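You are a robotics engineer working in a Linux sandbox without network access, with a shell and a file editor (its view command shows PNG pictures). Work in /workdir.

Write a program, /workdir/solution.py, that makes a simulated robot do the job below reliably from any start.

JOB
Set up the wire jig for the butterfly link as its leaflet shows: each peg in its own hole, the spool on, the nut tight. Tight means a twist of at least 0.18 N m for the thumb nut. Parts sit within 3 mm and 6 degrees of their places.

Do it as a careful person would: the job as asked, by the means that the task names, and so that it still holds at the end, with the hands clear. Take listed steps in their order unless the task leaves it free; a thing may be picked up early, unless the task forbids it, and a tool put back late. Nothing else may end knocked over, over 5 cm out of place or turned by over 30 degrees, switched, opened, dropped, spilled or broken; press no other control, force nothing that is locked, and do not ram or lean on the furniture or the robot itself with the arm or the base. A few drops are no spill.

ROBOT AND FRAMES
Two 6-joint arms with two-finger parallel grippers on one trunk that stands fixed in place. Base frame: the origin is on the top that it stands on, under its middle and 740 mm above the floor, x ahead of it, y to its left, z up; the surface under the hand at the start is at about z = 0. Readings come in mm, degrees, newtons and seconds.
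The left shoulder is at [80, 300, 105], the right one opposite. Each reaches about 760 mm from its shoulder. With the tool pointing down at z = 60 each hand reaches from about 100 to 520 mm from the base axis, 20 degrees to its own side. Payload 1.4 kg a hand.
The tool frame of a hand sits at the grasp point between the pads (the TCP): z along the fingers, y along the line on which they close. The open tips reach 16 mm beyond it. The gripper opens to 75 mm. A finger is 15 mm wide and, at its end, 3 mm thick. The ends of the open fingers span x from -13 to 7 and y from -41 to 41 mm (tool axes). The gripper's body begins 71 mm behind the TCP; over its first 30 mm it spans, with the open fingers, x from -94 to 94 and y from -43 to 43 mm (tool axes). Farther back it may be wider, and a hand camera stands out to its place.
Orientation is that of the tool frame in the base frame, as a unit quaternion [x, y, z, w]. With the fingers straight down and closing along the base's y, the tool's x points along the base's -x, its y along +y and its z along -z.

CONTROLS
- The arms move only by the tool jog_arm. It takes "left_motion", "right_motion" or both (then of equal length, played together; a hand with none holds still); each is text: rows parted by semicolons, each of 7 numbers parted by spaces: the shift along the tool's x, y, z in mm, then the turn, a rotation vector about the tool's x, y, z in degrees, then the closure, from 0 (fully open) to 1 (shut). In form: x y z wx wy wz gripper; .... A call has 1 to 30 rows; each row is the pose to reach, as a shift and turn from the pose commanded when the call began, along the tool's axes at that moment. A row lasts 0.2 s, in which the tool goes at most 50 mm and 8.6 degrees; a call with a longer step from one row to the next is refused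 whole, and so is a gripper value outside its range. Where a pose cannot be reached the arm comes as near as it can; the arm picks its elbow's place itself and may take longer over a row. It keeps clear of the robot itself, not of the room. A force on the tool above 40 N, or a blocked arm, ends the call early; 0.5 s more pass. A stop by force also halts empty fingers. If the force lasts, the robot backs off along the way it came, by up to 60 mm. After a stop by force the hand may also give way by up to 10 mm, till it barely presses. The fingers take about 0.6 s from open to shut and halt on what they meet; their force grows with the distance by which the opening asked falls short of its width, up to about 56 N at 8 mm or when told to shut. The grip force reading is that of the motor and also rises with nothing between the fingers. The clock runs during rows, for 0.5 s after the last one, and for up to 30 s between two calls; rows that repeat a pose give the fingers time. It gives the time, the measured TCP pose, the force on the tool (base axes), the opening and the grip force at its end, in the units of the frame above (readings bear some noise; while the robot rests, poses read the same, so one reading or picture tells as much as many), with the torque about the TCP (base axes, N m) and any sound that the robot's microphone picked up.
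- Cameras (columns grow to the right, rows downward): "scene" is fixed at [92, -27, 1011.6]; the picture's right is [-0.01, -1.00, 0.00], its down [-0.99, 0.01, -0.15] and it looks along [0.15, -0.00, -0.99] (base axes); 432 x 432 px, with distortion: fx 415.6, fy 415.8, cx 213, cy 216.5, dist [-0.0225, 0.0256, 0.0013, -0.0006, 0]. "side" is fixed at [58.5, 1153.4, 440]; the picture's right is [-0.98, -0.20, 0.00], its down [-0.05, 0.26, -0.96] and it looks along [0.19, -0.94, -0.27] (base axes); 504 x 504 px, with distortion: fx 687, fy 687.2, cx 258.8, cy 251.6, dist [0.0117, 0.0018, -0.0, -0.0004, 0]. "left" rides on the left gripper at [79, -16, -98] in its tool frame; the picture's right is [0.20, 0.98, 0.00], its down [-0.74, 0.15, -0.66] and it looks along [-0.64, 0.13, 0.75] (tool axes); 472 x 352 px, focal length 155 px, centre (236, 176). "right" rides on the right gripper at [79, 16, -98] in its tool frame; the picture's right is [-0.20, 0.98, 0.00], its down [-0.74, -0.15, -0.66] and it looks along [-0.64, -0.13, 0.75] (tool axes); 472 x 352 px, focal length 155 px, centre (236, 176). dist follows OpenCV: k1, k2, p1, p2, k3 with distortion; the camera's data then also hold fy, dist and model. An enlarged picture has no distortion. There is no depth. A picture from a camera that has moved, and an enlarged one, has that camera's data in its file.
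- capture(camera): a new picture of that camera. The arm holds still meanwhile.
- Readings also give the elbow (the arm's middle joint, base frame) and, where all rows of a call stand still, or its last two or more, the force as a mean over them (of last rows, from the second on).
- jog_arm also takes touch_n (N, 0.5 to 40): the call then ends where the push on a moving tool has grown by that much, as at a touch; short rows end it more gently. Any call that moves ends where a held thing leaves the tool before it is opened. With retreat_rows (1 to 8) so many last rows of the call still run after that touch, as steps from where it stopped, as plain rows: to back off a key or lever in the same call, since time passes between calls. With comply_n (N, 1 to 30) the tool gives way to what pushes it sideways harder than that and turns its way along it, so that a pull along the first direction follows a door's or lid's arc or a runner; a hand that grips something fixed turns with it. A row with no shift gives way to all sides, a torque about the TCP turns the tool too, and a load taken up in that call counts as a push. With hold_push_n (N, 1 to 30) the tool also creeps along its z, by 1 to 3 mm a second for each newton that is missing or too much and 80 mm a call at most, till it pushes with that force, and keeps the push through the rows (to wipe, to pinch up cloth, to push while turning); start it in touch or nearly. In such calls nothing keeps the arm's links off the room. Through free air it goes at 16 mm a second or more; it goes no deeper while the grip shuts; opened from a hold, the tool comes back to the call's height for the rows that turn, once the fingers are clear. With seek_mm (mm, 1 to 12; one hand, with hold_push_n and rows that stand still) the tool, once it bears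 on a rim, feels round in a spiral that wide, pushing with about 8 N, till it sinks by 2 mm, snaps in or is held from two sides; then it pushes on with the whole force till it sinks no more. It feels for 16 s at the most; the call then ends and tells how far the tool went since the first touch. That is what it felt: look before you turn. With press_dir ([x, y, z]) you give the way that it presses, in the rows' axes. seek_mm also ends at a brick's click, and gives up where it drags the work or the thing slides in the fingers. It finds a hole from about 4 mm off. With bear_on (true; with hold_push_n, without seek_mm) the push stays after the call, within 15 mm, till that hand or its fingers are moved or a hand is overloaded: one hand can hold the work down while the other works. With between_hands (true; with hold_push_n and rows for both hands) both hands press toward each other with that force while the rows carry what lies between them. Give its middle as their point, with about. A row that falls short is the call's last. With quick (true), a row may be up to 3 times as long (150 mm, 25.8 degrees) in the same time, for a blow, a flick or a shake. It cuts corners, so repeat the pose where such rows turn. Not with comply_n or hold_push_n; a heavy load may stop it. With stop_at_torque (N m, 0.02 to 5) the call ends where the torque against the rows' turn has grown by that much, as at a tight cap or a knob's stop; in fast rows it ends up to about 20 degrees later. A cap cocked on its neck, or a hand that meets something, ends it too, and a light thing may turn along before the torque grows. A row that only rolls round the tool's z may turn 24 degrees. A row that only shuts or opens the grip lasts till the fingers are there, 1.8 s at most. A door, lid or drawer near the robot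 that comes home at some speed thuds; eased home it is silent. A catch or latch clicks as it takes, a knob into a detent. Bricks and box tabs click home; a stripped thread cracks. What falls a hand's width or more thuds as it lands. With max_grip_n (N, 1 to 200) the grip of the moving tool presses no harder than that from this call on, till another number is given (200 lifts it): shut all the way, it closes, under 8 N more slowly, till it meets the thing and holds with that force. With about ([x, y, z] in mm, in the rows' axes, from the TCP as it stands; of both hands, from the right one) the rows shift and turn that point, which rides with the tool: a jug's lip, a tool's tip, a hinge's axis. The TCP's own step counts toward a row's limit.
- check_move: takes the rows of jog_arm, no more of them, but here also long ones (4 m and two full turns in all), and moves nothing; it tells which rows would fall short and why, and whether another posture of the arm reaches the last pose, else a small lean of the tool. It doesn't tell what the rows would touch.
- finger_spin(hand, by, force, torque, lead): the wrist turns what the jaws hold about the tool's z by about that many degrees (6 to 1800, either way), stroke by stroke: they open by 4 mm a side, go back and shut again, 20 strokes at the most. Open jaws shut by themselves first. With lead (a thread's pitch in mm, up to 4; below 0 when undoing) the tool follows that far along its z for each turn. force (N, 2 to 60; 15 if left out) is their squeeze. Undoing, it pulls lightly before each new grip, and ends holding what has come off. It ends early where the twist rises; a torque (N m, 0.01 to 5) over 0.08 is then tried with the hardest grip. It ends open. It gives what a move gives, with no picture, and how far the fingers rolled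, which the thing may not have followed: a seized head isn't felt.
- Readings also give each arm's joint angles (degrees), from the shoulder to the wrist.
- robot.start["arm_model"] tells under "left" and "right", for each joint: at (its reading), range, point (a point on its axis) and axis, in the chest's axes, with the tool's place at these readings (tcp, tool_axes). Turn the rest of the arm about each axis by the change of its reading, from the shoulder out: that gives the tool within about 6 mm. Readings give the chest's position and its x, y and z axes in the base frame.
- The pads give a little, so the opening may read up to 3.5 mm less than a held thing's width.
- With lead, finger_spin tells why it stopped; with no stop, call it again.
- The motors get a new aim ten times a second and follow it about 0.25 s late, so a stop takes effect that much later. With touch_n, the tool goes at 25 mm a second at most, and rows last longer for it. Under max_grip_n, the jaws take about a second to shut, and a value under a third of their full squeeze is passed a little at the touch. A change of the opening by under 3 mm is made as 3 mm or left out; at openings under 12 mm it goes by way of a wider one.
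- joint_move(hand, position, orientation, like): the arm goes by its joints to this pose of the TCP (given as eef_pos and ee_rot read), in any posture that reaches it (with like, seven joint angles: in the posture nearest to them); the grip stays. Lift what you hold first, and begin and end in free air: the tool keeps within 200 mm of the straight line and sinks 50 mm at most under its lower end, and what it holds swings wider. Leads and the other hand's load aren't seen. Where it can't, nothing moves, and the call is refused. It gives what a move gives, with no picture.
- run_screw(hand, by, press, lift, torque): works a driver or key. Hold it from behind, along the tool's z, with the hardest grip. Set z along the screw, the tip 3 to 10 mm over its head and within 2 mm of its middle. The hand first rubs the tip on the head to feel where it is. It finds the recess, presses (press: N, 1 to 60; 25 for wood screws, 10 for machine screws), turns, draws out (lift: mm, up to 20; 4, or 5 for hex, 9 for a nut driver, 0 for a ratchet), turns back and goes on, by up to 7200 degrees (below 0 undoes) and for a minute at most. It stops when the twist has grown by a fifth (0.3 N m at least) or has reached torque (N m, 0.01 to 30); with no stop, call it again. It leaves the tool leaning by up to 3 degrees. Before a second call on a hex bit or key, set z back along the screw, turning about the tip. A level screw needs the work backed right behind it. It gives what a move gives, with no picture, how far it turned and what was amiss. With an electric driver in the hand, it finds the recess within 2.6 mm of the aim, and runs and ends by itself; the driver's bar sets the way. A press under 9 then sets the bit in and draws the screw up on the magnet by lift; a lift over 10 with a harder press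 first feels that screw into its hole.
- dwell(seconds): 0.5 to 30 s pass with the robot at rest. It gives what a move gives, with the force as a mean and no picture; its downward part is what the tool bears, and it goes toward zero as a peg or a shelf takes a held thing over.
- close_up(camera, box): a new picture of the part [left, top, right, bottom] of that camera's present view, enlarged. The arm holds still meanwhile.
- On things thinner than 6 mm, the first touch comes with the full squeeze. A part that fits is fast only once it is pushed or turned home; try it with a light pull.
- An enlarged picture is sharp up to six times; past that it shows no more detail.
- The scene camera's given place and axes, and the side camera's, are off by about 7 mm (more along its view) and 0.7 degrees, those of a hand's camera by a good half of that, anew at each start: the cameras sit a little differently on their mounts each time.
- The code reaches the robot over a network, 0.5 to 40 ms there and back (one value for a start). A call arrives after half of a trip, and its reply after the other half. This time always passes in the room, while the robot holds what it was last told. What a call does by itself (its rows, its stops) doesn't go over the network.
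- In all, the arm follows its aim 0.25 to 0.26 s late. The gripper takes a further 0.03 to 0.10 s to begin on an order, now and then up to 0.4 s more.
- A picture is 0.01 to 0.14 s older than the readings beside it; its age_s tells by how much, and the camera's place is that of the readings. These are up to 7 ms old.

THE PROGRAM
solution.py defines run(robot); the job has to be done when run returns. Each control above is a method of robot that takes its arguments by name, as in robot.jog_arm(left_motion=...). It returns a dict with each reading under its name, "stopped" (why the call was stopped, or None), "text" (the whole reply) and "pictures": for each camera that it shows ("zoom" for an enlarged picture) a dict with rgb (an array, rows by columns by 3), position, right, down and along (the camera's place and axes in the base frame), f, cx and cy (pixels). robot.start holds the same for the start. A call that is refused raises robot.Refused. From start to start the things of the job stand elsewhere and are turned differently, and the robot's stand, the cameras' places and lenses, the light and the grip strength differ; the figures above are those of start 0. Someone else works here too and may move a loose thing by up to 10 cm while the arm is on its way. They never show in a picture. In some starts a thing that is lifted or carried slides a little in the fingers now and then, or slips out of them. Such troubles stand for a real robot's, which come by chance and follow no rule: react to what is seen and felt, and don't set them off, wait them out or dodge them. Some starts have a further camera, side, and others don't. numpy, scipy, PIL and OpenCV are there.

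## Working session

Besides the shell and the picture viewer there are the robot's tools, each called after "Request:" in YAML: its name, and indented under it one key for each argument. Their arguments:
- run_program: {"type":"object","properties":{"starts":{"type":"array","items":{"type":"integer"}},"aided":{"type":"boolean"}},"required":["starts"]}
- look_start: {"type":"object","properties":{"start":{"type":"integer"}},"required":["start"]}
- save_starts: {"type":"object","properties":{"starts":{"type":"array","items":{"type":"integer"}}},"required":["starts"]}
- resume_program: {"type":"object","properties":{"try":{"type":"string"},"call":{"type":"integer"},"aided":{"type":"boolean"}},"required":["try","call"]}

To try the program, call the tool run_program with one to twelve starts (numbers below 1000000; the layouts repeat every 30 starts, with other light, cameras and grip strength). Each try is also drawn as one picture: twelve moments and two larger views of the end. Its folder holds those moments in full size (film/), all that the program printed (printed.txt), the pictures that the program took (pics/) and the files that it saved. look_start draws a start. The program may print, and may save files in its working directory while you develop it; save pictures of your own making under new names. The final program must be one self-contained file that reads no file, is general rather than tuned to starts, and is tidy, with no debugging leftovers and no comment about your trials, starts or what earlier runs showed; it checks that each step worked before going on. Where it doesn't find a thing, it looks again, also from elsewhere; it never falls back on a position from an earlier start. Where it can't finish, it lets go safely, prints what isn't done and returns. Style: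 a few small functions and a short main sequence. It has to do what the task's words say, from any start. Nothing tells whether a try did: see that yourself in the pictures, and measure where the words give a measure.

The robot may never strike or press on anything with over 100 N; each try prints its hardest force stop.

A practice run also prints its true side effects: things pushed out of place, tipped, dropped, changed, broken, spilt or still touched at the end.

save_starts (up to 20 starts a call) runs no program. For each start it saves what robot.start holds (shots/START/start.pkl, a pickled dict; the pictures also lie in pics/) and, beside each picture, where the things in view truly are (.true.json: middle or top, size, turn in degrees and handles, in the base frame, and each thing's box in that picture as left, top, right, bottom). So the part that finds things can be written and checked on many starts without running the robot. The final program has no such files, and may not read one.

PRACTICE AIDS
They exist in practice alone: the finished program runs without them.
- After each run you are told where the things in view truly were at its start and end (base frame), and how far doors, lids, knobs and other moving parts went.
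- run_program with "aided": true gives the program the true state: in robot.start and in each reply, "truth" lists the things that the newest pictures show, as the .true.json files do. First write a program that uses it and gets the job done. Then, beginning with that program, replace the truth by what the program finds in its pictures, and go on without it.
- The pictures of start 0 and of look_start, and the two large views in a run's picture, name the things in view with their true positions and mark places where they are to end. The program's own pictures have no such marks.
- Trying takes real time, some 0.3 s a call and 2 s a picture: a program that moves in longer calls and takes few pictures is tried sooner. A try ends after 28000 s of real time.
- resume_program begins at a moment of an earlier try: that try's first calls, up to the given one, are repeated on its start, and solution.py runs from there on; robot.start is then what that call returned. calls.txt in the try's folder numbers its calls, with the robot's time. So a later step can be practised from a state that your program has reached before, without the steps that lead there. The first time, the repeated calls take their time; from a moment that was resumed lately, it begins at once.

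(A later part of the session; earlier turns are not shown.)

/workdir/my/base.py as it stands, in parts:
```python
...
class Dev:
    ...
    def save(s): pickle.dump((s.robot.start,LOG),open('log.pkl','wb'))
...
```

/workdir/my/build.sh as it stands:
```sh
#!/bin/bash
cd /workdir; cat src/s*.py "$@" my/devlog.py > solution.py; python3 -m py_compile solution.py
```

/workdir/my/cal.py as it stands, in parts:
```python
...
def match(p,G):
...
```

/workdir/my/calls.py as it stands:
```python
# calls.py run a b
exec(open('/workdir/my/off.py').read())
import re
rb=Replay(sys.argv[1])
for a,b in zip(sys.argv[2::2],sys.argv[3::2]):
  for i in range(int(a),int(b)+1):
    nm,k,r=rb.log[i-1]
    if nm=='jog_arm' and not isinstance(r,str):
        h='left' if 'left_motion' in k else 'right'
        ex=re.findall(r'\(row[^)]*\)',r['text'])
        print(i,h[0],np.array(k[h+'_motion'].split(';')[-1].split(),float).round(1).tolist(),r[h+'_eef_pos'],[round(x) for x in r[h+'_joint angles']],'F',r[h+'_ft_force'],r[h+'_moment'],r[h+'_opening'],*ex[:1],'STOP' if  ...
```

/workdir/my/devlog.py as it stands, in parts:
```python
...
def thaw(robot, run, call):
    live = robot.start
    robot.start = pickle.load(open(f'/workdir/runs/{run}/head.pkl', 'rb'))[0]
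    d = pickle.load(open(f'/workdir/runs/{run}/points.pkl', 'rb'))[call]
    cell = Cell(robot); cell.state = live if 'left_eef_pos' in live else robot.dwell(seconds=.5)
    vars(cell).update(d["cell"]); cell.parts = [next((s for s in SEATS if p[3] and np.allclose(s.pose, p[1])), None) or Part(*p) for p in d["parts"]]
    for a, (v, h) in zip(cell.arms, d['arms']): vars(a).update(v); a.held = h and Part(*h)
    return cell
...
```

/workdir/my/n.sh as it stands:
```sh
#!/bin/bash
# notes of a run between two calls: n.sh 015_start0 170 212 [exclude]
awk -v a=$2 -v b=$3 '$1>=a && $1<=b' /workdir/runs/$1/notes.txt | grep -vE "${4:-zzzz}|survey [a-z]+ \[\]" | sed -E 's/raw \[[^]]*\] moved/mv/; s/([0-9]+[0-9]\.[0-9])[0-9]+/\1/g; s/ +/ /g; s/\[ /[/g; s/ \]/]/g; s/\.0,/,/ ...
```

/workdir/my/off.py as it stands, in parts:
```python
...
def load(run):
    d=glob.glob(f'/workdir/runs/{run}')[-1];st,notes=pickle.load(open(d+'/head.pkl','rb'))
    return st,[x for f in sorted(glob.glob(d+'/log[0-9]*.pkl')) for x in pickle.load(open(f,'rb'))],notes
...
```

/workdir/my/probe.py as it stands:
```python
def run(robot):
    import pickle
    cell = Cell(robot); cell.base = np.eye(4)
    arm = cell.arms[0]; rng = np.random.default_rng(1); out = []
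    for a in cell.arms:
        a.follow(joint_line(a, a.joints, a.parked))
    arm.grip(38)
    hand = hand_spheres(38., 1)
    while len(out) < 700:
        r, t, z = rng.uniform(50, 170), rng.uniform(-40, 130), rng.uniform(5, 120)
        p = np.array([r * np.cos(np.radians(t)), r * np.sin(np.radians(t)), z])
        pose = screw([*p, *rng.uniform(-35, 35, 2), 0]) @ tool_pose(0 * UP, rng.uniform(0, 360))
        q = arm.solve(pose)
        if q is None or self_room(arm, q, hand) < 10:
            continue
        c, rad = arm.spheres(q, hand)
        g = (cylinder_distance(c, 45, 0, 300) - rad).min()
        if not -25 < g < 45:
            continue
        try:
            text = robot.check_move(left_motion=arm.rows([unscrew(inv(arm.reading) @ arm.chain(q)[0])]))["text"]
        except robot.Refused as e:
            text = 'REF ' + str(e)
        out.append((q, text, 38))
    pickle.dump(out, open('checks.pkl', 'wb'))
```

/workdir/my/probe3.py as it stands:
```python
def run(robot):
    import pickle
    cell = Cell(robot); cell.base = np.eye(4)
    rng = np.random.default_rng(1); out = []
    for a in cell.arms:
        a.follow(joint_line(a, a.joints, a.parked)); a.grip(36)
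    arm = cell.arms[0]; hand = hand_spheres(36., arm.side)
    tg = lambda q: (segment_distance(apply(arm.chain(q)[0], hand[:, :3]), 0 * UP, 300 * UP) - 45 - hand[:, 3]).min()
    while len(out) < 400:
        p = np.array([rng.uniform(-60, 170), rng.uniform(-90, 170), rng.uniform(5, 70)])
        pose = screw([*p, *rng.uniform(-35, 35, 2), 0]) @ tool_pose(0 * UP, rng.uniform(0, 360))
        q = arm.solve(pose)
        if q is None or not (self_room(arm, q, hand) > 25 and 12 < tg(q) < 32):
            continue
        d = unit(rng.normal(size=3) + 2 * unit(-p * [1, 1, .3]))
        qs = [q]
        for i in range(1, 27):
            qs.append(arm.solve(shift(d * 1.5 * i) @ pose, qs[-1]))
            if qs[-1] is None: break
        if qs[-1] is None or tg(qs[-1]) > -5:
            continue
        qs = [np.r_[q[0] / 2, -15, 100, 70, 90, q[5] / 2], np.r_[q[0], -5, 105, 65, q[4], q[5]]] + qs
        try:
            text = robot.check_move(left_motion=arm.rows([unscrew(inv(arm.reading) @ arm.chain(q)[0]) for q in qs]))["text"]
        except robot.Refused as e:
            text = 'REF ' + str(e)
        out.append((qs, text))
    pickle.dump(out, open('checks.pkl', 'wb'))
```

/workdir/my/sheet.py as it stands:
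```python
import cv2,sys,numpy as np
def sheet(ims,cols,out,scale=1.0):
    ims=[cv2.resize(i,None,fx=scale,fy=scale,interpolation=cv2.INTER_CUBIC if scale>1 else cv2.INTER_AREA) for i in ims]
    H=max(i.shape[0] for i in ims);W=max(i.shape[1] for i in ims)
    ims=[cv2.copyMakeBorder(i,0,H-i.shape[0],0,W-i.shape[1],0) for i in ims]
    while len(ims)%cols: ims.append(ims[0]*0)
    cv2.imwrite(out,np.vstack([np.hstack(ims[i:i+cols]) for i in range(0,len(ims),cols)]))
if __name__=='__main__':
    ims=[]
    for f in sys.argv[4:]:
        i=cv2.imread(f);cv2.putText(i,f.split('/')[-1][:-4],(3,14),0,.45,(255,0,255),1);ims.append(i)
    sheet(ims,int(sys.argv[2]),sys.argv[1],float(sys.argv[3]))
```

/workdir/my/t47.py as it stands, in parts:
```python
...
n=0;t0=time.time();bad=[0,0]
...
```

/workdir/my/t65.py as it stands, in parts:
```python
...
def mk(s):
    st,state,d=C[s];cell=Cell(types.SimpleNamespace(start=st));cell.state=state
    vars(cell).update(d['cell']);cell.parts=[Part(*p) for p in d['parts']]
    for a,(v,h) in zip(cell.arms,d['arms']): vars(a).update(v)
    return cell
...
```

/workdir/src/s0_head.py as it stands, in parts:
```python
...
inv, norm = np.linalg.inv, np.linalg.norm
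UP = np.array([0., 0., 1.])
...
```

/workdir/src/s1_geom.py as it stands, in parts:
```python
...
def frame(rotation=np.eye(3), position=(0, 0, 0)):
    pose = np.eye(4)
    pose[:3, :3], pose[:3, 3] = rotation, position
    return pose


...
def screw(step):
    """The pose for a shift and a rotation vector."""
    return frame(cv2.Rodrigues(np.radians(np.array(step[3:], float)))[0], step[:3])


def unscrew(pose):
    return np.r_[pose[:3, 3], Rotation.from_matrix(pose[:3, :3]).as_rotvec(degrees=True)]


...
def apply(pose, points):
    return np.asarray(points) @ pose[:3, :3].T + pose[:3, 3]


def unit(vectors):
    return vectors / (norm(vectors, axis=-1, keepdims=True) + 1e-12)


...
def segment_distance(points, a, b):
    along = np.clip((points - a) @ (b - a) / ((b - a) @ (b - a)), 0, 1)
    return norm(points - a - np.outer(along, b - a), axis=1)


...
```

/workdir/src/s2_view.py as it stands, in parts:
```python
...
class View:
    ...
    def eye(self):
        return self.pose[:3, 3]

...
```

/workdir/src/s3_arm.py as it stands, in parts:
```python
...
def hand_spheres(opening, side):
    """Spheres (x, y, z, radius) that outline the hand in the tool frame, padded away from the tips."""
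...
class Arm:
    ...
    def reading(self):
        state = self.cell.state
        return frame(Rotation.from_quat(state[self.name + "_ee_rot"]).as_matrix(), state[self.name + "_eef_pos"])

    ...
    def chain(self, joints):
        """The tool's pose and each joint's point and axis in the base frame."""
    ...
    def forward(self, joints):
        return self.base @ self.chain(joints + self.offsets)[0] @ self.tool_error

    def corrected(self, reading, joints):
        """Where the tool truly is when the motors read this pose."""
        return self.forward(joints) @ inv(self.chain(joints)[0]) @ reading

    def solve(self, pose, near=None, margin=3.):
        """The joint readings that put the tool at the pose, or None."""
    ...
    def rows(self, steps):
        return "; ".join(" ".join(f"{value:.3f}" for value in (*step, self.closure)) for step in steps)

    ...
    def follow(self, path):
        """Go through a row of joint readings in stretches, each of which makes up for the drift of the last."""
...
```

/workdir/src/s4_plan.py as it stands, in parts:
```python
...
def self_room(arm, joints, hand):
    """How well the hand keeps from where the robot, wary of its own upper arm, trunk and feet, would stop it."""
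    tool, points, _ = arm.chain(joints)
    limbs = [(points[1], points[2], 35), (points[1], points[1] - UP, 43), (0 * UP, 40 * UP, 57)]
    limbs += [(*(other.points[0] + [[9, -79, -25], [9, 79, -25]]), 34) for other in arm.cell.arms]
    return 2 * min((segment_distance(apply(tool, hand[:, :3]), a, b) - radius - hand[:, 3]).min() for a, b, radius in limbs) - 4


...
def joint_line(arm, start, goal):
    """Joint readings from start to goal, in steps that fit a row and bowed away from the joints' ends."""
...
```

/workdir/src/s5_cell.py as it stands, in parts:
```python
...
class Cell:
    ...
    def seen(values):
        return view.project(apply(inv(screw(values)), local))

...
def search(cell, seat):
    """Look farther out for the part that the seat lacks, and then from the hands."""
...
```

```bash
cd /workdir && n=$(grep -m1 "plan collar" runs/053_start4054/notes.txt | cut -d' ' -f1); my/n.sh 053_start4054 $n $((n+270)) "down|jig |still|SEATED|survey nut" | cut -c1-150 | head -60
```

```text
502 plan collar [-255.7 103.5 13.] 44 left cost 34.6 10.4 hold [0.5 -2.29 24.7] [-0 -0.98 -0.21] open 18.3 [53.7 6.21 121.4 84.9 85.2 -86.5]
511 sight collar [-274.5 101.9 13.] raw 14.6 moved [-18.7 -1.58 0.] tilt 41.3 turned 3.03 score 1.44
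511 leeway 55.6
511 plan collar [-274.5 101.9 13.] 41 right cost 28.0 5.04 hold [0.5 -0 23.] [0 1 0.] open 17.0 [64.3 50.6 62.6 41.7 45.7 33.4]
524 sight collar [-263.7 106.1 13.] raw 2.57 moved [10.7 4.22 0.] tilt 43.8 turned 2.58 score 0.94
524 leeway 66.3
529 TOUCH [2.85 -0.59 -3.53] [0.9 2.5 8.3] 0.10
533 sight collar [-277.3 98.3 12.8] raw 24.2 moved [-2.83 -3.62 -0.12] tilt 26.9 turned 16.8 score 1.42
537 TOUCH [-1.73 1.17 -0.99] [3.5 -1.73 7.3] 0.10
542 TOUCH [0.42 0.66 -4.21] [4.88 -1.32 10.8] 0.10
543 TOUCH [0.43 0.52 -0.23] [3.75 -0.64 8.4] 0.10
545 sight collar [-280.2 95.3 14.1] raw 17.3 moved [-2.88 -3.04 1.28] tilt 24.4 turned 2.51 score 1.14
546 TOUCH [0.2 -3.32 -2.91] [3 2.84 10.2] 0.10
548 TOUCH [0.25 -3.11 0.07] [2.31 4.19 7.7] 0.10
550 TOUCH [0.37 -2.81 0.78] [1.7 4.56 7.6] 0.10
555 TOUCH [-0.79 2.29 -6.34] [2.08 2.82 8.8] 0.10
556 TROUBLE the right hand did not get there
580 survey collar [([-266,103,10.0],21,1.11),([3,-29,43.0],90,0.46),([-93,47,44.0],74,0.05),([75,-13,43.0],90,0.51)]
587 plan collar [-266.2 102.6 9.5] 21 right cost 41.2 8.29 hold [-3.72 0 15.0] [0.76 0.02 -0.65] open 39.0 [69.5 62.3 33.5 77.0 60.4 112.0]
596 sight collar [-269.1 98.3 9.5] raw 13.3 moved [-2.92 -4.26 0.] tilt 21.1 turned 0.59 score 1.81
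596 leeway 6.58
600 sight collar [-269.8 103.3 8.91] raw 8.18 moved [-3.66 0.67 -0.59] tilt 0.19 turned 21.2 score 2.14
601 TOUCH [-6.39 4.53 -2.66] [1.1 -3.38 -0.9] -0.80
602 TROUBLE the right hand did not get there
627 survey collar [([-269,102,4.0],0,1.46),([3,-29,43.0],90,0.46),([53,-235,15.0],61,0.55),([-93,47,44.0],74,0.04)]
634 push option 12.5 [-35 60.6 0.] inf None None None
634 push option 13.3 [0 70 0.] 9.68 left [0.23 0.14 0.96] [61.2 -13.5 130.4 79.3 85.2 -51.3]
645 sight collar [-279.1 103.4 4.5] raw -0.15 moved [-10.4 1.72 0.] tilt 0.02 turned 0.02 score 1.52
648 push [4.05 3.21 17.1] [-1.78 0.05 -0.8]
654 TROUBLE the left hand did not get there
656 TROUBLE stopped in row 4 (left hand): the arm was blocked (arm near the robot's body); the commanded pose is now the measured one
680 survey collar [([-269,102,4.0],0,1.45),([-93,47,44.0],74,0.04),([3,-29,43.0],90,0.45),([53,-235,15.0],61,0.56)]
687 push option 12.5 [-35 60.6 0.] inf None None None
687 push option 13.3 [0 70 0.] 17.4 left [0.51 -0.29 0.81] [59.7 6.43 121.3 84.3 101.1 71.3]
697 sight collar [-289.8 108.9 4.5] raw 9.12 moved [-21.0 7.24 0.] tilt 0.28 turned 0.28 score 1.33
699 push [9.92 -5.3 13.9] [1 -0.83 -0.1]
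700 TOUCH [-0.25 2.24 -6.92] [-0.68 1.21 -0.3] -0.30
701 TROUBLE the left hand did not get there
726 survey collar [([-269,102,4.0],0,1.49),([-93,47,43.0],74,0.05),([3,-29,43.0],90,0.45),([47,-233,15.0],90,0.55)]
733 push option 12.5 [-35 60.6 0.] inf None None None
733 push option 13.4 [0 70 0.] 21.1 left [0.51 -0.29 0.81] [59.8 6.42 121.3 84.3 101.0 71.3]
733 push option 24.5 [-17.5 30.3 0.] inf None None None
733 TROUBLE no way to take the collar
755 survey collar [([-269,102,4.0],0,1.5),([-93,47,44.0],74,0.05),([3,-29,43.0],90,0.45),([47,-233,15.0],90,0.55)]
762 push option 12.5 [-35 60.6 0.] inf None None None
762 push option 13.4 [0 70 0.] 21.2 left [0.51 -0.29 0.81] [59.8 6.42 121.3 84.3 101.0 71.3]
762 push option 24.5 [-17.5 30.3 0.] inf None None None
762 TROUBLE no way to take the collar
```

```bash
cd /workdir && python3 my/calls.py 053_start4055 770 779 894 897 | cut -c1-250; python3 my/calls.py 053_start4054 647 657 | cut -c1-270; grep -E "plan nut|TROUBLE|held.*open (1[0-9]|2[3-6])" runs/048_start3035/notes.txt | tail -14 | cut -c1-200; ls runs | grep -E "049|probe"; ls runs/049*
```

```text
770 l [0.0, 0.0, 0.0, 0.0, 0.0, 0.0, 0.5] [9.3, 109.0, 61.6] [116, -14, 0, 131, 67, 89, -103] F [-0.8, -1.4, -0.1] [0.01, -0.02, 0.03] 34.0 
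771 l [2.7, 3.2, -5.1, -1.1, 0.1, -1.0, 0.5] [9.3, 104.4, 65.5] [116, -14, 0, 131, 67, 89, -103] F [-0.1, -1.0, 0.5] [-0.01, -0.02, -0.01] 34.0 
773 l [0.0, 0.0, 0.0, 0.0, 0.0, 0.0, 0.7] [9.2, 104.2, 65.8] [116, -15, 0, 130, 67, 89, -103] F [-1.4, -0.5, -0.3] [-0.01, -0.02, 0.02] 22.1 
774 l [5.0, 9.1, 18.5, 0.0, 0.1, -0.2, 0.7] [8.5, 98.1, 54.4] [115, -12, 0, 132, 64, 89, -103] F [-0.8, 0.4, 0.0] [0.02, -0.04, 0.03] 22.1 (row 3: the arm would meet the robot's body; short by 8.0 mm and 0.0 degrees) 
775 l [1.3, 3.4, 7.4, 0.1, 0.0, 0.3, 0.7] [8.1, 98.0, 54.2] [115, -12, 0, 132, 64, 89, -103] F [-0.1, 0.9, 0.1] [0.03, -0.01, 0.01] 22.1 (row 1: the arm would meet the robot's body; short by 8.0 mm and 0.0 degrees) 
776 l [1.6, 3.0, 7.2, 0.0, 0.1, 0.2, 0.7] [8.1, 98.0, 54.2] [115, -12, 0, 132, 64, 89, -103] F [1.2, 0.9, 0.1] [0.03, -0.02, 0.0] 22.1 (row 1: the arm would meet the robot's body; short by 8.0 mm and 0.0 degrees) 
777 l [1.6, 3.0, 7.2, 0.0, 0.1, 0.2, 0.7] [8.1, 98.0, 54.2] [115, -12, 0, 132, 64, 89, -103] F [-0.5, 0.9, 0.1] [0.0, -0.06, 0.01] 22.1 (row 1: the arm would meet the robot's body; short by 8.0 mm and 0.0 degrees) 
778 l [1.6, 3.0, 7.2, 0.0, 0.1, 0.2, 0.7] [8.1, 98.0, 54.2] [115, -12, 0, 132, 64, 89, -103] F [0.3, -0.4, 0.0] [-0.02, 0.02, -0.01] 22.1 (row 1: the arm would meet the robot's body; short by 9.0 mm and 0.0 degrees) 
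779 l [1.6, 3.0, 7.2, 0.0, 0.1, 0.2, 0.7] [8.1, 98.0, 54.2] [115, -12, 0, 132, 64, 89, -103] F [0.5, 0.0, 0.2] [-0.02, 0.0, -0.01] 22.1 (row 1: the arm would meet the robot's body; short by 8.0 mm and 0.0 degrees) 
894 l [-0.8, 1.0, 0.7, 0.0, 0.0, 0.0, 1.0] [-18.3, 104.8, 26.3] [145, 13, 0, 130, 59, 120, -54] F [-3.5, 3.5, 8.5] [0.05, 0.08, 0.01] 0.0 
895 l [1.2, -0.0, -1.6, 0.0, 0.0, 0.0, 1.0] [-18.4, 104.7, 26.6] [145, 13, 0, 130, 59, 120, -54] F [-1.7, 2.5, 4.7] [0.02, 0.03, -0.01] 0.0 
896 l [6.5, 1.6, 7.3, -0.4, -0.3, -0.7, 1.0] [-17.6, 102.8, 26.9] [144, 13, 0, 130, 59, 120, -54] F [0.3, 0.8, 0.3] [-0.01, -0.03, -0.03] 0.0 STOP
897 l [1.2, -0.0, -1.6, 0.0, 0.0, 0.0, 1.0] [-18.4, 102.1, 27.6] [144, 13, 0, 129, 59, 120, -54] F [-0.2, -0.4, -0.8] [0.0, 0.0, -0.02] 0.0 
647 l [-2.0, 2.4, 0.1, 0.0, 0.0, 0.0, 1.0] [113.7, 224.9, 33.7] [65, -13, 0, 141, 69, 84, -49] F [0.1, 0.5, -0.5] [0.03, 0.0, -0.02] 0.0 
648 l [-1.2, 1.5, -0.4, 0.0, 0.0, 0.0, 1.0] [115.1, 223.4, 33.3] [64, -12, 0, 141, 69, 84, -49] F [-1.1, 1.4, -0.8] [0.01, 0.0, -0.02] 0.0 
649 l [-4.6, 1.5, 19.8, -0.9, -0.9, -1.0, 1.0] [111.6, 221.5, 19.6] [66, -12, 0, 144, 64, 84, -48] F [0.3, 0.6, 1.2] [0.0, -0.02, -0.01] 0.0 (row 3: the arm would meet the robot's body; short by 6.0 mm and 0.0 degrees) 
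650 l [0.2, -0.1, 6.5, -0.2, -0.4, -0.6, 1.0] [111.7, 221.2, 19.4] [66, -12, 0, 144, 64, 84, -48] F [1.3, 0.0, 0.1] [0.01, 0.0, -0.01] 0.0 (row 1: the arm would meet the robot's body; short by 7.0 mm and 1.0 degrees) 
651 l [0.5, -0.4, 6.4, -0.2, -0.4, -0.6, 1.0] [111.7, 221.2, 19.4] [66, -12, 0, 144, 64, 84, -48] F [-0.7, 0.4, 1.0] [0.0, 0.03, 0.0] 0.0 (row 1: the arm would meet the robot's body; short by 6.0 mm and 1.0 degrees) 
652 l [0.5, -0.4, 6.4, -0.2, -0.4, -0.6, 1.0] [111.7, 221.2, 19.4] [66, -12, 0, 144, 64, 84, -48] F [0.4, -0.1, 0.6] [0.03, 0.01, -0.04] 0.0 (row 1: the arm would meet the robot's body; short by 6.0 mm and 1.0 degrees) 
653 l [0.5, -0.4, 6.4, -0.2, -0.4, -0.6, 1.0] [111.7, 221.2, 19.4] [66, -12, 0, 144, 64, 84, -48] F [0.9, -0.3, 0.5] [0.04, 0.01, -0.01] 0.0 (row 1: the arm would meet the robot's body; short by 7.0 mm and 1.0 degrees) 
654 l [0.5, -0.4, 6.4, -0.2, -0.4, -0.6, 1.0] [111.7, 221.2, 19.4] [66, -12, 0, 144, 64, 84, -48] F [-0.3, -0.9, 1.0] [0.04, 0.02, -0.02] 0.0 (row 1: the arm would meet the robot's body; short by 6.0 mm and 1.0 degrees) 
655 l [0.0, 0.0, 0.0, 0.0, 0.0, 0.0, 0.9] [109.5, 222.7, 20.0] [66, -12, 0, 144, 65, 84, -47] F [0.6, -0.1, 1.2] [-0.02, 0.02, 0.0] 5.9 
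656 l [5.6, -9.9, -33.1, 0.0, 0.0, 0.0, 0.9] [112.1, 217.9, 35.6] [66, -14, 0, 141, 68, 84, -48] F [0.1, -0.1, 0.5] [0.02, 0.05, -0.01] 5.9 STOP
657 l [0.0, 0.0, 0.0, 0.0, 0.0, 0.0, 0.8] [113.1, 217.2, 35.1] [65, -14, 0, 141, 68, 84, -48] F [-0.5, 0.0, -0.2] [0.0, 0.01, 0.0] 11.8 
844 TROUBLE the left hand did not get there
874 plan nut [-242.73 -124.29    9.5 ] 0 left cost 19.35 1.55 hold [-0.5   0.   13.73] [ 0.5   0.   -0.87] open 39.40 [134.39   8.16 121.79  70.3  113.45 -50.22]
889 plan nut [-242.73 -124.29    4.5 ] 180 left cost 22.41 5.21 hold [-0.87  0.   15.76] [-0.34 -0.    0.94] open 34.40 [129.5    1.42 124.25  66.84 106.32 -57.44]
912 held [-1.16  0.13 16.08] raw [-1.1   0.12 15.99] moved [-0.08  0.13 -0.07] axis [-0.35  0.04  0.94] turned 2.52 score 1.21 open 23.20
935 plan nut [-65.  110.   14.5] 180 left cost 10.28 0.59 hold [ 1.   0.  21.6] [ 0. -0.  1.] open 22.00 [42.69 22.72 88.33 71.08 89.2   4.25]
955 held [ 1.04 -0.02 21.59] raw [ 0.95 -0.01 21.73] moved [ 0.05 -0.02  0.04] axis [-0.01 -0.    1.  ] turned 0.66 score 1.37 open 13.70
957 held [ 1.06 -0.03 21.49] raw [ 1.18 -0.05 21.31] moved [ 0.02 -0.01 -0.11] axis [-0.02  0.01  1.  ] turned 0.87 score 1.31 open 13.70
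961 held [ 1.24 -0.03 21.28] raw [ 1.71 -0.14 20.54] moved [ 0.18 -0.   -0.2 ] axis [ 0.02 -0.01  1.  ] turned 2.84 score 1.37 open 13.70
978 held [ 1.22  0.31 12.22] raw [ 1.51  0.36 11.83] moved [ 0.06  0.31 -1.75] axis [-0.1   0.02 -0.99] turned 5.87 score 1.32 open 24.10
989 held [ 1.42  0.36 11.98] raw [ 2.19  0.48 10.94] moved [ 0.2   0.04 -0.24] axis [-0.1   0.02 -0.99] turned 0.39 score 1.26 open 23.90
1002 held [ 2.02  0.27 11.98] raw [ 3.07  0.45 10.56] moved [ 0.6  -0.08  0.01] axis [-0.13 -0.   -0.99] turned 2.03 score 1.25 open 23.20
1005 held [ 2.17  0.27 11.78] raw [ 2.73  0.37 11.01] moved [ 0.15 -0.   -0.2 ] axis [-0.13 -0.01 -0.99] turned 0.16 score 1.25 open 23.20
1008 held [ 1.08  0.15 13.24] raw [ 2.84  0.44 10.84] moved [ 0.45  0.13 -0.64] axis [-0.13 -0.01 -0.99] turned 0.20 score 1.28 open 23.20
1026 held [ 1.54  0.19 12.74] raw [ 3.1   0.45 10.61] moved [ 0.45  0.04 -0.5 ] axis [-0.15 -0.01 -0.99] turned 1.17 score 1.39 open 23.20
049_start2026
calls.txt
checks.pkl
film.png
head.pkl
log000.pkl
log001.pkl
log002.pkl
log003.pkl
log004.pkl
log005.pkl
log006.pkl
notes.txt
points.pkl
printed.txt
solution.py
```

```bash
cd /workdir && cat > my/t106.py <<'EOF'
__name__='x'
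exec(open('/workdir/my/t65.py').read())
import re
V=lambda s:np.array(s.split(),float);rows=[];cells={s:mk(s) for s in C}
for f in sorted(glob.glob('/workdir/runs/0[2-5]*/notes.txt')):
    s=int(f.split('start')[-1].split('/')[0])
    if s%30 not in C: continue
    L=[l for l in open(f) if ' push option' not in l];seen=set()
    for a,b in zip(L,L[1:]):
        m=re.match(r'\d+ plan (\w+) \[(.*?)\] \d+ (\w+) cost.*\[(.*?)\]$',a.strip());n=re.match(r'\d+ sight \w+ \[(.*?)\] raw (\S+) moved \[(.*?)\].*score (\S+)',b)
        if m and n and float(n[4])>1:
            arm=cells[s%30].arms[m[3]=='right'];p=V(m[2]);q=V(m[4]);d=V(n[3]);r=(p-arm.foot)[:2];u=unit(r)
            key=(m[1],m[3],*(q/15).round())
            if key in seen or norm(d[:2])>30: continue
            seen.add(key);z=arm.forward(q)[:3,2]
            rows.append([s,arm.side,norm(r),np.degrees(np.arcsin(z[:2]@u)),d[:2]@u,u[0]*d[1]-u[1]*d[0],float(n[2])-V(n[1])[2],*q])
R=np.array(rows);print(len(R));np.save('/workdir/my/sights.npy',R)
for lo,hi in zip((0,110,150,200,260,350,450),(110,150,200,260,350,450,700)):
    for l0,l1 in ((-90,-8),(-8,8),(8,90)):
        k=R[(R[:,2]>=lo)&(R[:,2]<hi)&(R[:,3]>=l0)&(R[:,3]<l1)]
        if len(k): print(lo,hi,'lean',l0,l1,len(k),'med',np.median(k[:,4:7],0).round(1),'sd',k[:,4:7].std(0).round(1),'>13:',(norm(k[:,4:6],axis=1)>13).sum())
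EOF
python3 my/t106.py; cat > my/probe4.py <<'EOF'

def run(robot):
    import pickle, re
    cell = thaw(robot, '053_start4055', 773); arm = cell.arms[0]
    rng = np.random.default_rng(0); out = []
    for i in range(150):
        d = rng.normal(size=6) * [1, 1, 1, .4, .4, .4] + [.5, .9, .9, 0, 0, 0]
        steps = [d * k for k in np.arange(1, 31) * .7]
        out.append((arm.reading, arm.joints, steps, robot.check_move(left_motion=arm.rows(steps))['text']))
    pickle.dump(out, open('checks.pkl', 'wb'))
EOF
my/build.sh my/probe4.py
```

```text
1029
0 110 lean -90 -8 31 med [-7.   1.9  0.4] sd [6.  3.3 2.6] >13: 2
0 110 lean -8 8 3 med [-7.  -0.3 -0.1] sd [2.6 3.8 2.2] >13: 0
110 150 lean -90 -8 6 med [-4.5  1.8  0.9] sd [4.5 7.3 3.9] >13: 1
110 150 lean -8 8 18 med [-2.9 -0.5 -0.5] sd [2.4 2.7 1.3] >13: 0
110 150 lean 8 90 2 med [-6.7  4.3 -3. ] sd [3.2 2.8 1.5] >13: 0
150 200 lean -90 -8 7 med [-4.   0.2  2.1] sd [1.4 1.4 1.1] >13: 0
150 200 lean -8 8 136 med [-2.9 -0.5 -1.9] sd [2.2 2.9 2. ] >13: 1
150 200 lean 8 90 4 med [-2.5 -2.1 -1.7] sd [7.6 5.1 3. ] >13: 1
200 260 lean -8 8 160 med [-1.7 -0.2 -1.3] sd [3.2 1.9 2.2] >13: 0
200 260 lean 8 90 19 med [ 0.6 -1.2  0. ] sd [6.4 7.3 3.1] >13: 3
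260 350 lean -90 -8 3 med [-3.9 -4.4  1.5] sd [1.8 0.3 6.5] >13: 0
260 350 lean -8 8 162 med [-1.5 -1.  -2.2] sd [3.5 2.5 2.6] >13: 2
260 350 lean 8 90 20 med [-2.1 -0.6 -2.5] sd [2.5 2.7 2.8] >13: 0
350 450 lean -90 -8 2 med [-1.   1.1 -2.7] sd [0.1 0.1 4.6] >13: 0
350 450 lean -8 8 234 med [-0.7  0.1 -0.6] sd [3.1 3.3 2.6] >13: 5
350 450 lean 8 90 92 med [-0.5  0.3 -0.3] sd [3.  3.4 2.2] >13: 3
450 700 lean -8 8 19 med [-0.   0.6 -0. ] sd [2.2 2.5 2.8] >13: 0
450 700 lean 8 90 111 med [ 0.5  0.8 -0.4] sd [4.2 3.  3.4] >13: 3
```

Request:
resume_program:
  try: "053_start4055"
  call: 773

```text
start 4055: the program ran to its end; ended at 1046 s after 150 calls; force stops 0; side effects: none; picture: runs/054_start4055/film.png
truly, at the start (base frame, mm): small blue peg middle [176.0, -178.0, 15.0], turned -115.0 degrees; small blue peg middle [195.0, -206.0, 15.0], turned -140.0 degrees; small blue peg middle [291.0, 122.0, 25.0], turned -23.0 degrees; small blue peg middle [239.0, -318.0, 7.0], turned -52.0 degrees; medium red peg middle [310.0, 164.0, 25.0], turned 101.0 degrees; medium red peg middle [443.0, -230.0, 15.0], turned 35.0 degrees; large yellow peg middle [345.0, -342.0, 15.0], turned 5.0 degrees; large yellow peg middle [414.0, 11.0, 25.0], turned -141.0 degrees; copper wire spool middle [170.0, 174.0, 25.0], turned -20.0 degrees; brake collar middle [147.0, 82.0, 15.0], turned -146.0 degrees; thumb nut middle [-10.0, 87.0, 7.0], turned 14.0 degrees; short beige ring cone middle [294.0, 509.0, 28.0], turned -55.0 degrees; tall beige ring cone middle [293.0, 563.0, 40.0], turned -55.0 degrees; tall brown ring cone middle [356.0, 472.0, 40.0], turned -55.0 degrees; short brown ring cone middle [357.0, 418.0, 28.0], turned -55.0 degrees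; teal t-shirt middle [579.0, -469.0, 36.0], its own corners (two of the hem, then the upper outer ends) [[628.0, -531.0, 5.0], [580.0, -476.0, 5.0], [632.0, -372.0, 5.0], [547.0, -557.0, 5.0]], the middle of its top edge [551.0, -386.0, 9.0], 20% lying open
truly, at the end (base frame, mm): small blue peg middle [249.0, -69.0, 32.0], turned -99.0 degrees; small blue peg middle [278.0, -49.0, 32.0], turned -103.0 degrees; small blue peg middle [203.0, -34.0, 32.0], turned -66.0 degrees; small blue peg middle [264.0, -123.0, 32.0], turned -22.0 degrees; medium red peg middle [209.0, -74.0, 32.0], turned 55.0 degrees; medium red peg middle [229.0, -104.0, 32.0], turned -5.0 degrees; large yellow peg middle [243.0, -29.0, 32.0], turned 76.0 degrees; large yellow peg middle [284.0, -88.0, 32.0], turned -172.0 degrees; copper wire spool middle [189.0, 18.0, 43.0], turned 55.0 degrees; brake collar middle [189.0, 18.0, 63.0], turned -177.0 degrees; thumb nut middle [-10.0, 87.0, 7.0], turned 14.0 degrees; wire jig middle [230.0, -42.0, 46.0], turned -55.0 degrees; green project board middle [276.0, -20.0, 13.0], turned -55.0 degrees
```

```bash
cd /workdir && cat > my/t107.py <<'EOF'
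exec(open('/workdir/my/off.py').read())
import re
out=pickle.load(open('/workdir/runs/054_start4055/checks.pkl','rb'))
print(out[0][3][:300]);T=out[0][0];print(T)
X=[]
for T,q,steps,text in out:
    m=re.search(r'[Rr]ows? (\d+)',text)
    if m and 'meet' in text:
        k=int(m[1]);X.append(steps[k-1]*(k-.5)/k)
X=np.array(X);print(len(X))
w=least_squares(lambda w:X@w-1,np.linalg.lstsq(X,np.ones(len(X)),rcond=None)[0],loss='soft_l1',f_scale=.03).x
d=1/norm(w[:3]);n=w[:3]*d;m=np.degrees(w[3:]*d);p=np.cross(n,m)
print('gap',d,'n tool',n,'n base',T[:3,:3]@n,'res',np.std(X@w-1)*d)
for t in (-60,-30,0,30,60,90,120): print(t,p+t*n,apply(T,p+t*n))
EOF
python3 my/t107.py
```

```text
left hand would fall short: row 11, 12, 13, 14, 15, 16, 17, 18, 19, 20, 21, 22, 23, 24, 25, 26, 27, 28, 29, 30 (row 11: the arm would meet the robot's body; short by 3.0 mm and 0.0 degrees; no clear posture reaches the last pose from here; it does with the tool turned by [1.0, -15.0, -2.0] degrees a
[[  0.78  -0.62   0.     9.2 ]
 [ -0.62  -0.78   0.05 104.4 ]
 [ -0.03  -0.04  -1.    65.9 ]
 [  0.     0.     0.     1.  ]]
86
gap 10.826323191009628 n tool [0.39 0.92 0.09] n base [-0.27 -0.95 -0.14] res 3.8911132981145284
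-60 [ -48.12  -31.17 -144.63] [ -9.37 151.24 213.1 ]
-30 [ -36.46   -3.65 -141.99] [-17.46 122.65 208.94]
0 [ -24.8    23.86 -139.36] [-25.54  94.06 204.79]
30 [ -13.15   51.38 -136.72] [-33.63  65.47 200.64]
60 [  -1.49   78.9  -134.08] [-41.72  36.88 196.49]
90 [  10.16  106.41 -131.45] [-49.81   8.29 192.34]
120 [  21.82  133.93 -128.81] [-57.9  -20.3  188.19]
```

```bash
cd /workdir && sed -n 20,40p my/probe3.py; python3 - <<'EOF'
s=open('/workdir/my/probe3.py').read()
s=s.replace("0 * UP, 300 * UP) - 45","np.array([-30,0,100.]), np.array([-105,0,350.])) - 78").replace("rng.uniform(-60, 170), rng.uniform(-90, 170)","rng.uniform(-70, 130), rng.uniform(-90, 220)").replace("unit(-p * [1, 1, .3])","unit(([-50,0,0]-p) * [1, 1, .3])")
open('/workdir/my/probe5.py','w').write(s)
EOF
my/build.sh my/probe5.py
```

```text
            if qs[-1] is None: break
        if qs[-1] is None or tg(qs[-1]) > -5:
            continue
        qs = [np.r_[q[0] / 2, -15, 100, 70, 90, q[5] / 2], np.r_[q[0], -5, 105, 65, q[4], q[5]]] + qs
        try:
            text = robot.check_move(left_motion=arm.rows([unscrew(inv(arm.reading) @ arm.chain(q)[0]) for q in qs]))["text"]
        except robot.Refused as e:
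            text = 'REF ' + str(e)
        out.append((qs, text))
    pickle.dump(out, open('checks.pkl', 'wb'))
```

Request:
resume_program:
  try: "053_start4055"
  call: 0

```text
refused: call: 1 to 2267 in that try
```

Request:
resume_program:
  try: "053_start4055"
  call: 1

```text
start 4055: the program ran to its end; ended at 2 s after 0 calls; force stops 0; side effects: none; picture: runs/055_start4055/film.png
truly, at the start (base frame, mm): small blue peg middle [176.0, -178.0, 15.0], turned -115.0 degrees; small blue peg middle [195.0, -206.0, 15.0], turned -140.0 degrees; small blue peg middle [291.0, 122.0, 25.0], turned -23.0 degrees; small blue peg middle [239.0, -318.0, 7.0], turned -52.0 degrees; medium red peg middle [310.0, 164.0, 25.0], turned 101.0 degrees; medium red peg middle [443.0, -230.0, 15.0], turned 35.0 degrees; large yellow peg middle [345.0, -342.0, 15.0], turned 5.0 degrees; large yellow peg middle [414.0, 11.0, 25.0], turned -141.0 degrees; copper wire spool middle [170.0, 174.0, 25.0], turned -20.0 degrees; brake collar middle [147.0, 82.0, 15.0], turned -146.0 degrees; thumb nut middle [-10.0, 87.0, 7.0], turned 14.0 degrees; short beige ring cone middle [294.0, 509.0, 28.0], turned -55.0 degrees; tall beige ring cone middle [293.0, 563.0, 40.0], turned -55.0 degrees; tall brown ring cone middle [356.0, 472.0, 40.0], turned -55.0 degrees; short brown ring cone middle [357.0, 418.0, 28.0], turned -55.0 degrees; teal t-shirt middle [579.0, -469.0, 36.0], its own corners (two of the hem, then the upper outer ends) [[628.0, -531.0, 5.0], [580.0, -476.0, 5.0], [632.0, -372.0, 5.0], [547.0, -557.0, 5.0]], the middle of its top edge [551.0, -386.0, 9.0], 20% lying open
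truly, at the end (base frame, mm): small blue peg middle [176.0, -178.0, 15.0], turned -115.0 degrees; small blue peg middle [195.0, -206.0, 15.0], turned -140.0 degrees; small blue peg middle [291.0, 122.0, 25.0], turned -23.0 degrees; small blue peg middle [239.0, -318.0, 7.0], turned -52.0 degrees; medium red peg middle [310.0, 164.0, 25.0], turned 101.0 degrees; medium red peg middle [443.0, -230.0, 15.0], turned 35.0 degrees; large yellow peg middle [345.0, -342.0, 15.0], turned 5.0 degrees; large yellow peg middle [414.0, 11.0, 25.0], turned -141.0 degrees; copper wire spool middle [170.0, 174.0, 25.0], turned -20.0 degrees; brake collar middle [147.0, 82.0, 15.0], turned -146.0 degrees; thumb nut middle [-10.0, 87.0, 7.0], turned 14.0 degrees; teal t-shirt middle [579.0, -469.0, 36.0], its own corners (two of the hem, then the upper outer ends) [[628.0, -531.0, 5.0], [580.0, -476.0, 5.0], [632.0, -372.0, 5.0], [547.0, -557.0, 5.0]], the middle of its top edge [551.0, -386.0, 9.0], 20% lying open; short brown ring cone middle [357.0, 418.0, 28.0], turned -55.0 degrees; white basket middle [589.0, -466.0, 43.0], turned 35.0 degrees; green project board middle [276.0, -20.0, 13.0], turned -55.0 degrees; tall brown ring cone middle [356.0, 472.0, 40.0], turned -55.0 degrees
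"][name])
                                                 ~~~~~~~~~~~~~~~~~^^^^^^
KeyError: 'left'
```

```bash
cd /workdir && sed -i "s/cell = Cell(robot); cell.base = np.eye(4)/cell = thaw(robot, '053_start4055', 0); cell.base = np.eye(4)/" my/probe5.py && my/build.sh my/probe5.py
```

```text
(no output)
```

Request:
resume_program:
  try: "053_start4055"
  call: 1

```text
start 4055: the program ran to its end; ended at 46 s after 405 calls; force stops 0; side effects: none; picture: runs/056_start4055/film.png
truly, at the start (base frame, mm): small blue peg middle [176.0, -178.0, 15.0], turned -115.0 degrees; small blue peg middle [195.0, -206.0, 15.0], turned -140.0 degrees; small blue peg middle [291.0, 122.0, 25.0], turned -23.0 degrees; small blue peg middle [239.0, -318.0, 7.0], turned -52.0 degrees; medium red peg middle [310.0, 164.0, 25.0], turned 101.0 degrees; medium red peg middle [443.0, -230.0, 15.0], turned 35.0 degrees; large yellow peg middle [345.0, -342.0, 15.0], turned 5.0 degrees; large yellow peg middle [414.0, 11.0, 25.0], turned -141.0 degrees; copper wire spool middle [170.0, 174.0, 25.0], turned -20.0 degrees; brake collar middle [147.0, 82.0, 15.0], turned -146.0 degrees; thumb nut middle [-10.0, 87.0, 7.0], turned 14.0 degrees; short beige ring cone middle [294.0, 509.0, 28.0], turned -55.0 degrees; tall beige ring cone middle [293.0, 563.0, 40.0], turned -55.0 degrees; tall brown ring cone middle [356.0, 472.0, 40.0], turned -55.0 degrees; short brown ring cone middle [357.0, 418.0, 28.0], turned -55.0 degrees; teal t-shirt middle [579.0, -469.0, 36.0], its own corners (two of the hem, then the upper outer ends) [[628.0, -531.0, 5.0], [580.0, -476.0, 5.0], [632.0, -372.0, 5.0], [547.0, -557.0, 5.0]], the middle of its top edge [551.0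, -386.0, 9.0], 20% lying open
truly, at the end (base frame, mm): small blue peg middle [176.0, -178.0, 15.0], turned -115.0 degrees; small blue peg middle [195.0, -206.0, 15.0], turned -140.0 degrees; small blue peg middle [291.0, 122.0, 25.0], turned -23.0 degrees; small blue peg middle [239.0, -318.0, 7.0], turned -52.0 degrees; medium red peg middle [310.0, 164.0, 25.0], turned 101.0 degrees; medium red peg middle [443.0, -230.0, 15.0], turned 35.0 degrees; large yellow peg middle [345.0, -342.0, 15.0], turned 5.0 degrees; large yellow peg middle [414.0, 11.0, 25.0], turned -141.0 degrees; copper wire spool middle [170.0, 174.0, 25.0], turned -20.0 degrees; brake collar middle [147.0, 82.0, 15.0], turned -146.0 degrees; thumb nut middle [-10.0, 87.0, 7.0], turned 14.0 degrees; short brown ring cone middle [357.0, 418.0, 28.0], turned -55.0 degrees; tall brown ring cone middle [356.0, 472.0, 40.0], turned -55.0 degrees; short beige ring cone middle [294.0, 509.0, 28.0], turned -55.0 degrees; wire jig middle [230.0, -42.0, 46.0], turned -55.0 degrees; green project board middle [276.0, -20.0, 13.0], turned -55.0 degrees
```

```bash
cd /workdir && cat > my/t108.py <<'EOF'
__name__='x'
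exec(open('/workdir/my/t65.py').read())
import re
cell=mk(5);arm=cell.arms[0];hand=hand_spheres(36.,1)
D=[]
for run in ('056_start4055','049_start2026'):
    n=[0,0,0]
    for qs,text in pickle.load(open(f'/workdir/runs/{run}/checks.pkl','rb')):
        m=re.search(r'short: row ([\d, ]+)',text)
        k=None
        if m:
            if 'meet' not in text: continue
            k=int(m[1].split(',')[0])
            if k<=2: continue
        elif text.startswith('REF'): continue
        n[0 if k is None else 1 if k==3 else 2]+=1
        P=np.array([apply(arm.chain(q)[0],hand[:,:3]) for q in qs[2:]]);old=np.array([self_room(arm,q,hand) for q in qs[2:]])/2+2
        D.append((P,old,k and k-3))
    print(run,'free/first/mid',n)
# samples: (points, old, type) type 0 = boundary, 1 = free, -1 = blocked
S=[(P[-1],o[-1],1) if k is None else (P[0],o[0],-1) if k==0 else (P[k],o[k],0) for P,o,k in D]
P=np.array([s[0] for s in S]);old=np.array([s[1] for s in S]);ty=np.array([s[2] for s in S])
pickle.dump((P,old,ty),open('/workdir/my/pole.pkl','wb'))
def gap(v): return (segment_distance(P.reshape(-1,3),np.array([v[0],0,v[1]]),np.array([v[2],0,400.])).reshape(len(P),-1)-v[3]-hand[:,3])
def res(v):
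    g=np.minimum(gap(v).min(1),old+5);return np.where(ty==0,g,np.where(ty>0,np.minimum(gap(v).min(1),0),np.maximum(g,0)))
for x0 in ([-30,100,-120,70],[-50,100,-50,70],[0,100,0,50]):
    r=least_squares(res,np.array(x0,float),loss='soft_l1',f_scale=2);print(r.x,r.cost)
    g=gap(r.x);k=(ty==0)&(old>8);print(' boundary',k.sum(),np.percentile(g.min(1)[k],[2,10,50,90,98]),'free',np.percentile(g.min(1)[ty>0],[2,10,50]))
    w=g.argmin(1)
for i in np.unique(w[k]): print(hand[i],(w[k]==i).sum(),np.percentile(g.min(1)[k][w[k]==i],[10,50,90]))
EOF
python3 my/t108.py
```

```text
056_start4055 free/first/mid [179, 3, 44]
049_start2026 free/first/mid [233, 8, 47]
[ -69.35  281.39 -252.09   58.76] 883.137887131893Traceback (most recent call last):
  File "/workdir/my/t108.py", line 29, in <module>
    g=gap(r.x);k=(ty==0)&(old>8);print(' boundary',k.sum(),np.percentile(g.min(1)[k],[2,10,50,90,98]),'free',np.percentile(g.min(1)[ty>0],[2,10,50]))
                                                           ~~~~~~~~~~~~~^^^^^^^^^^^^^^^^^^^^^^^^^^^^^
    return _quantile_unchecked(
        a, q, axis, out, overwrite_input, method, keepdims, weights)
    return _ureduce(a,
                    func=_quantile_ureduce_func,
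    ...<5 lines>...
                    overwrite_input=overwrite_input,
                    method=method)
    r = func(a, **kwargs)
    result = _quantile(arr,
                       quantiles=q,
    ...<2 lines>...
                       out=out,
                       weights=wgt)
    slices_having_nans = np.isnan(arr[-1, ...])
                                  ~~~^^^^^^^^^
IndexError: index -1 is out of bounds for axis 0 with size 0
```

```bash
cd /workdir && cat > my/t109.py <<'EOF'
__name__='x'
exec(open('/workdir/my/t65.py').read())
import re,collections
cell=mk(5);arm=cell.arms[0];hand=hand_spheres(36.,1)
S=[];why=collections.Counter()
for run in ('056_start4055','049_start2026'):
    for qs,text in pickle.load(open(f'/workdir/runs/{run}/checks.pkl','rb')):
        m=re.search(r'short: row ([\d, ]+)\(row \d+: ([^;]*)',text)
        if text.startswith('REF'): why[text[:60]]+=1;continue
        if not m: S+=[(qs[-1],1),(qs[1],1)];continue
        k=int(m[1].split(',')[0]);why[(run[:3],m[2],min(k,4))]+=1
        if 'meet' in m[2] and k>3: S.append((qs[k-1],0))
n0=len(S)
for T,q,steps,text in pickle.load(open('/workdir/runs/054_start4055/checks.pkl','rb')):
    m=re.search(r'short: row ([\d, ]+)\(row \d+: ([^;]*)',text);k=int(m[1].split(',')[0]) if m else 30
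    if m and 'meet' not in m[2]: continue
    j=arm.solve(arm.corrected(T@screw(steps[k-1]),q),q)
    if j is not None: S.append((j,0 if m else 1))
print(why)
ty=np.array([s[1] for s in S]);Q=np.array([s[0] for s in S]);old=np.array([self_room(arm,q,hand) for q in Q])/2+2
T=np.array([arm.chain(q)[0] for q in Q]);J=np.array([arm.chain(q)[1] for q in Q])
pickle.dump((T,J,Q,ty,old,n0),open('/workdir/my/pole.pkl','wb'))
print(apply(inv(T[0]),J[0][3:]))
k=(ty==0)&(old>8);print(k.sum(),k[:n0].sum(),(ty[n0:]==0).sum())
def pts(a,b): return np.array([apply(t,np.linspace(a,b,15)) for t in T])
M=pts([-43,0,-100],[-43,0,-230])
def gap(v): return segment_distance(M.reshape(-1,3),np.array([v[0],0,v[1]]),np.array([v[2],0,400.])).reshape(len(M),-1).min(1)-v[3]
for x0 in ([-30,100,-120,110],[-50,100,-50,110],[0,100,0,110]):
    r=least_squares(lambda v:np.r_[gap(v)[k],np.minimum(gap(v)[~k],0)],np.array(x0,float),loss='soft_l1');g=gap(r.x)
    print(r.x,r.cost,np.percentile(g[k],[2,10,50,90,98]),np.sort(g[:n0])[:8],np.sort(g[n0:][ty[n0:]>0])[:5])
EOF
python3 my/t109.py
```

```text
Counter({('056', "the arm would meet the robot's body", 2): 99, ('049', "the arm would meet the robot's body", 2): 82, ('056', 'joint 4 at its end (1 is at the shoulder)', 2): 59, ('049', "the arm would meet the robot's body", 4): 47, ('056', "the arm would meet the robot's body", 4): 44, ('049', 'joint 4 at its end (1 is at the shoulder)', 2): 28, ('056', 'joint 6 at its end (1 is at the shoulder)', 2): 12, ('049', "the arm would meet the robot's body", 3): 8, ('056', 'joint 4, 6 at its end (1 is at the shoulder)', 2): 4, ('056', "the arm would meet the robot's body", 3): 3, ('049', 'joint 6 at its end (1 is at the shoulder)', 2): 2})
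[[ -35.17  -32.89 -232.02]
 [ -82.15  -10.25 -166.28]
 [ -44.03    0.02 -130.99]]
70 0 84
[  -59.56   152.15 -1994.64   119.81] 288.55698678046326 [-1.72 -0.44  1.01  2.49  3.91] [-28.18 -10.51  -4.62  -4.46  -3.22  -2.37  -1.82  -0.83] [-25.   -21.4  -20.62 -13.72 -12.77]
[ -59.65  152.2  -941.94  119.83] 293.0690886438575 [-1.72 -0.44  1.01  2.49  3.91] [-31.6  -10.49  -4.58  -4.44  -3.2   -2.33  -1.78  -0.8 ] [-25.4  -21.44 -20.64 -13.73 -12.77]
[  -59.49   152.02 -3197.76   119.8 ] 287.1352500597866 [-1.71 -0.44  1.01  2.48  3.91] [-27.07 -10.5   -4.63  -4.47  -3.2   -2.39  -1.85  -0.84] [-24.84 -21.38 -20.61 -13.72 -12.78]
```

```bash
cd /workdir && cat > my/probe6.py <<'EOF'

def run(robot):
    import pickle
    cell = thaw(robot, '053_start4055', 773); arm = cell.arms[0]; arm.local = np.eye(4)
    rng = np.random.default_rng(0); out = []
    for roll in (-95, -35, 25, 85):
        q0 = np.array([112, -22, 128, 78, 90, roll], float)
        arm.follow(joint_line(arm, arm.joints, q0)); n = len(out) + 130
        while len(out) < n:
            p = np.array([rng.uniform(-90, 70), rng.uniform(20, 130), rng.uniform(10, 150)])
            pose = screw([*p, *rng.uniform(-30, 30, 3)]) @ frame(arm.reading[:3, :3])
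            step = unscrew(inv(arm.reading) @ pose); qs = [arm.joints]
            for k in range(1, 31):
                qs.append(arm.solve(arm.corrected(arm.reading @ screw(step * k / 30), qs[-1]), qs[-1]))
                if qs[-1] is None: break
            else:
                out.append(([arm.reading @ screw(step * k / 30) for k in range(31)], qs, robot.check_move(left_motion=arm.rows([step * k / 30 for k in range(1, 31)]))['text']))
    pickle.dump(out, open('checks.pkl', 'wb'))
EOF
my/build.sh my/probe6.py
```

```text
(no output)
```

Request:
resume_program:
  try: "053_start4055"
  call: 773

```text
start 4055: the program ran to its end; ended at 1072 s after 527 calls; force stops 0; side effects: none; picture: runs/057_start4055/film.png
truly, at the start (base frame, mm): small blue peg middle [176.0, -178.0, 15.0], turned -115.0 degrees; small blue peg middle [195.0, -206.0, 15.0], turned -140.0 degrees; small blue peg middle [291.0, 122.0, 25.0], turned -23.0 degrees; small blue peg middle [239.0, -318.0, 7.0], turned -52.0 degrees; medium red peg middle [310.0, 164.0, 25.0], turned 101.0 degrees; medium red peg middle [443.0, -230.0, 15.0], turned 35.0 degrees; large yellow peg middle [345.0, -342.0, 15.0], turned 5.0 degrees; large yellow peg middle [414.0, 11.0, 25.0], turned -141.0 degrees; copper wire spool middle [170.0, 174.0, 25.0], turned -20.0 degrees; brake collar middle [147.0, 82.0, 15.0], turned -146.0 degrees; thumb nut middle [-10.0, 87.0, 7.0], turned 14.0 degrees; short beige ring cone middle [294.0, 509.0, 28.0], turned -55.0 degrees; tall beige ring cone middle [293.0, 563.0, 40.0], turned -55.0 degrees; tall brown ring cone middle [356.0, 472.0, 40.0], turned -55.0 degrees; short brown ring cone middle [357.0, 418.0, 28.0], turned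 -55.0 degrees; teal t-shirt middle [579.0, -469.0, 36.0], its own corners (two of the hem, then the upper outer ends) [[628.0, -531.0, 5.0], [580.0, -476.0, 5.0], [632.0, -372.0, 5.0], [547.0, -557.0, 5.0]], the middle of its top edge [551.0, -386.0, 9.0], 20% lying open
truly, at the end (base frame, mm): small blue peg middle [249.0, -69.0, 32.0], turned -99.0 degrees; small blue peg middle [278.0, -49.0, 32.0], turned -103.0 degrees; small blue peg middle [203.0, -34.0, 32.0], turned -66.0 degrees; small blue peg middle [264.0, -123.0, 32.0], turned -22.0 degrees; medium red peg middle [209.0, -74.0, 32.0], turned 55.0 degrees; medium red peg middle [229.0, -104.0, 32.0], turned -5.0 degrees; large yellow peg middle [243.0, -29.0, 32.0], turned 76.0 degrees; large yellow peg middle [284.0, -88.0, 32.0], turned -172.0 degrees; copper wire spool middle [189.0, 18.0, 43.0], turned 55.0 degrees; brake collar middle [189.0, 18.0, 63.0], turned -177.0 degrees; thumb nut middle [-10.0, 87.0, 7.0], turned 14.0 degrees; wire jig middle [230.0, -42.0, 46.0], turned -55.0 degrees; green project board middle [276.0, -20.0, 13.0], turned -55.0 degrees
```

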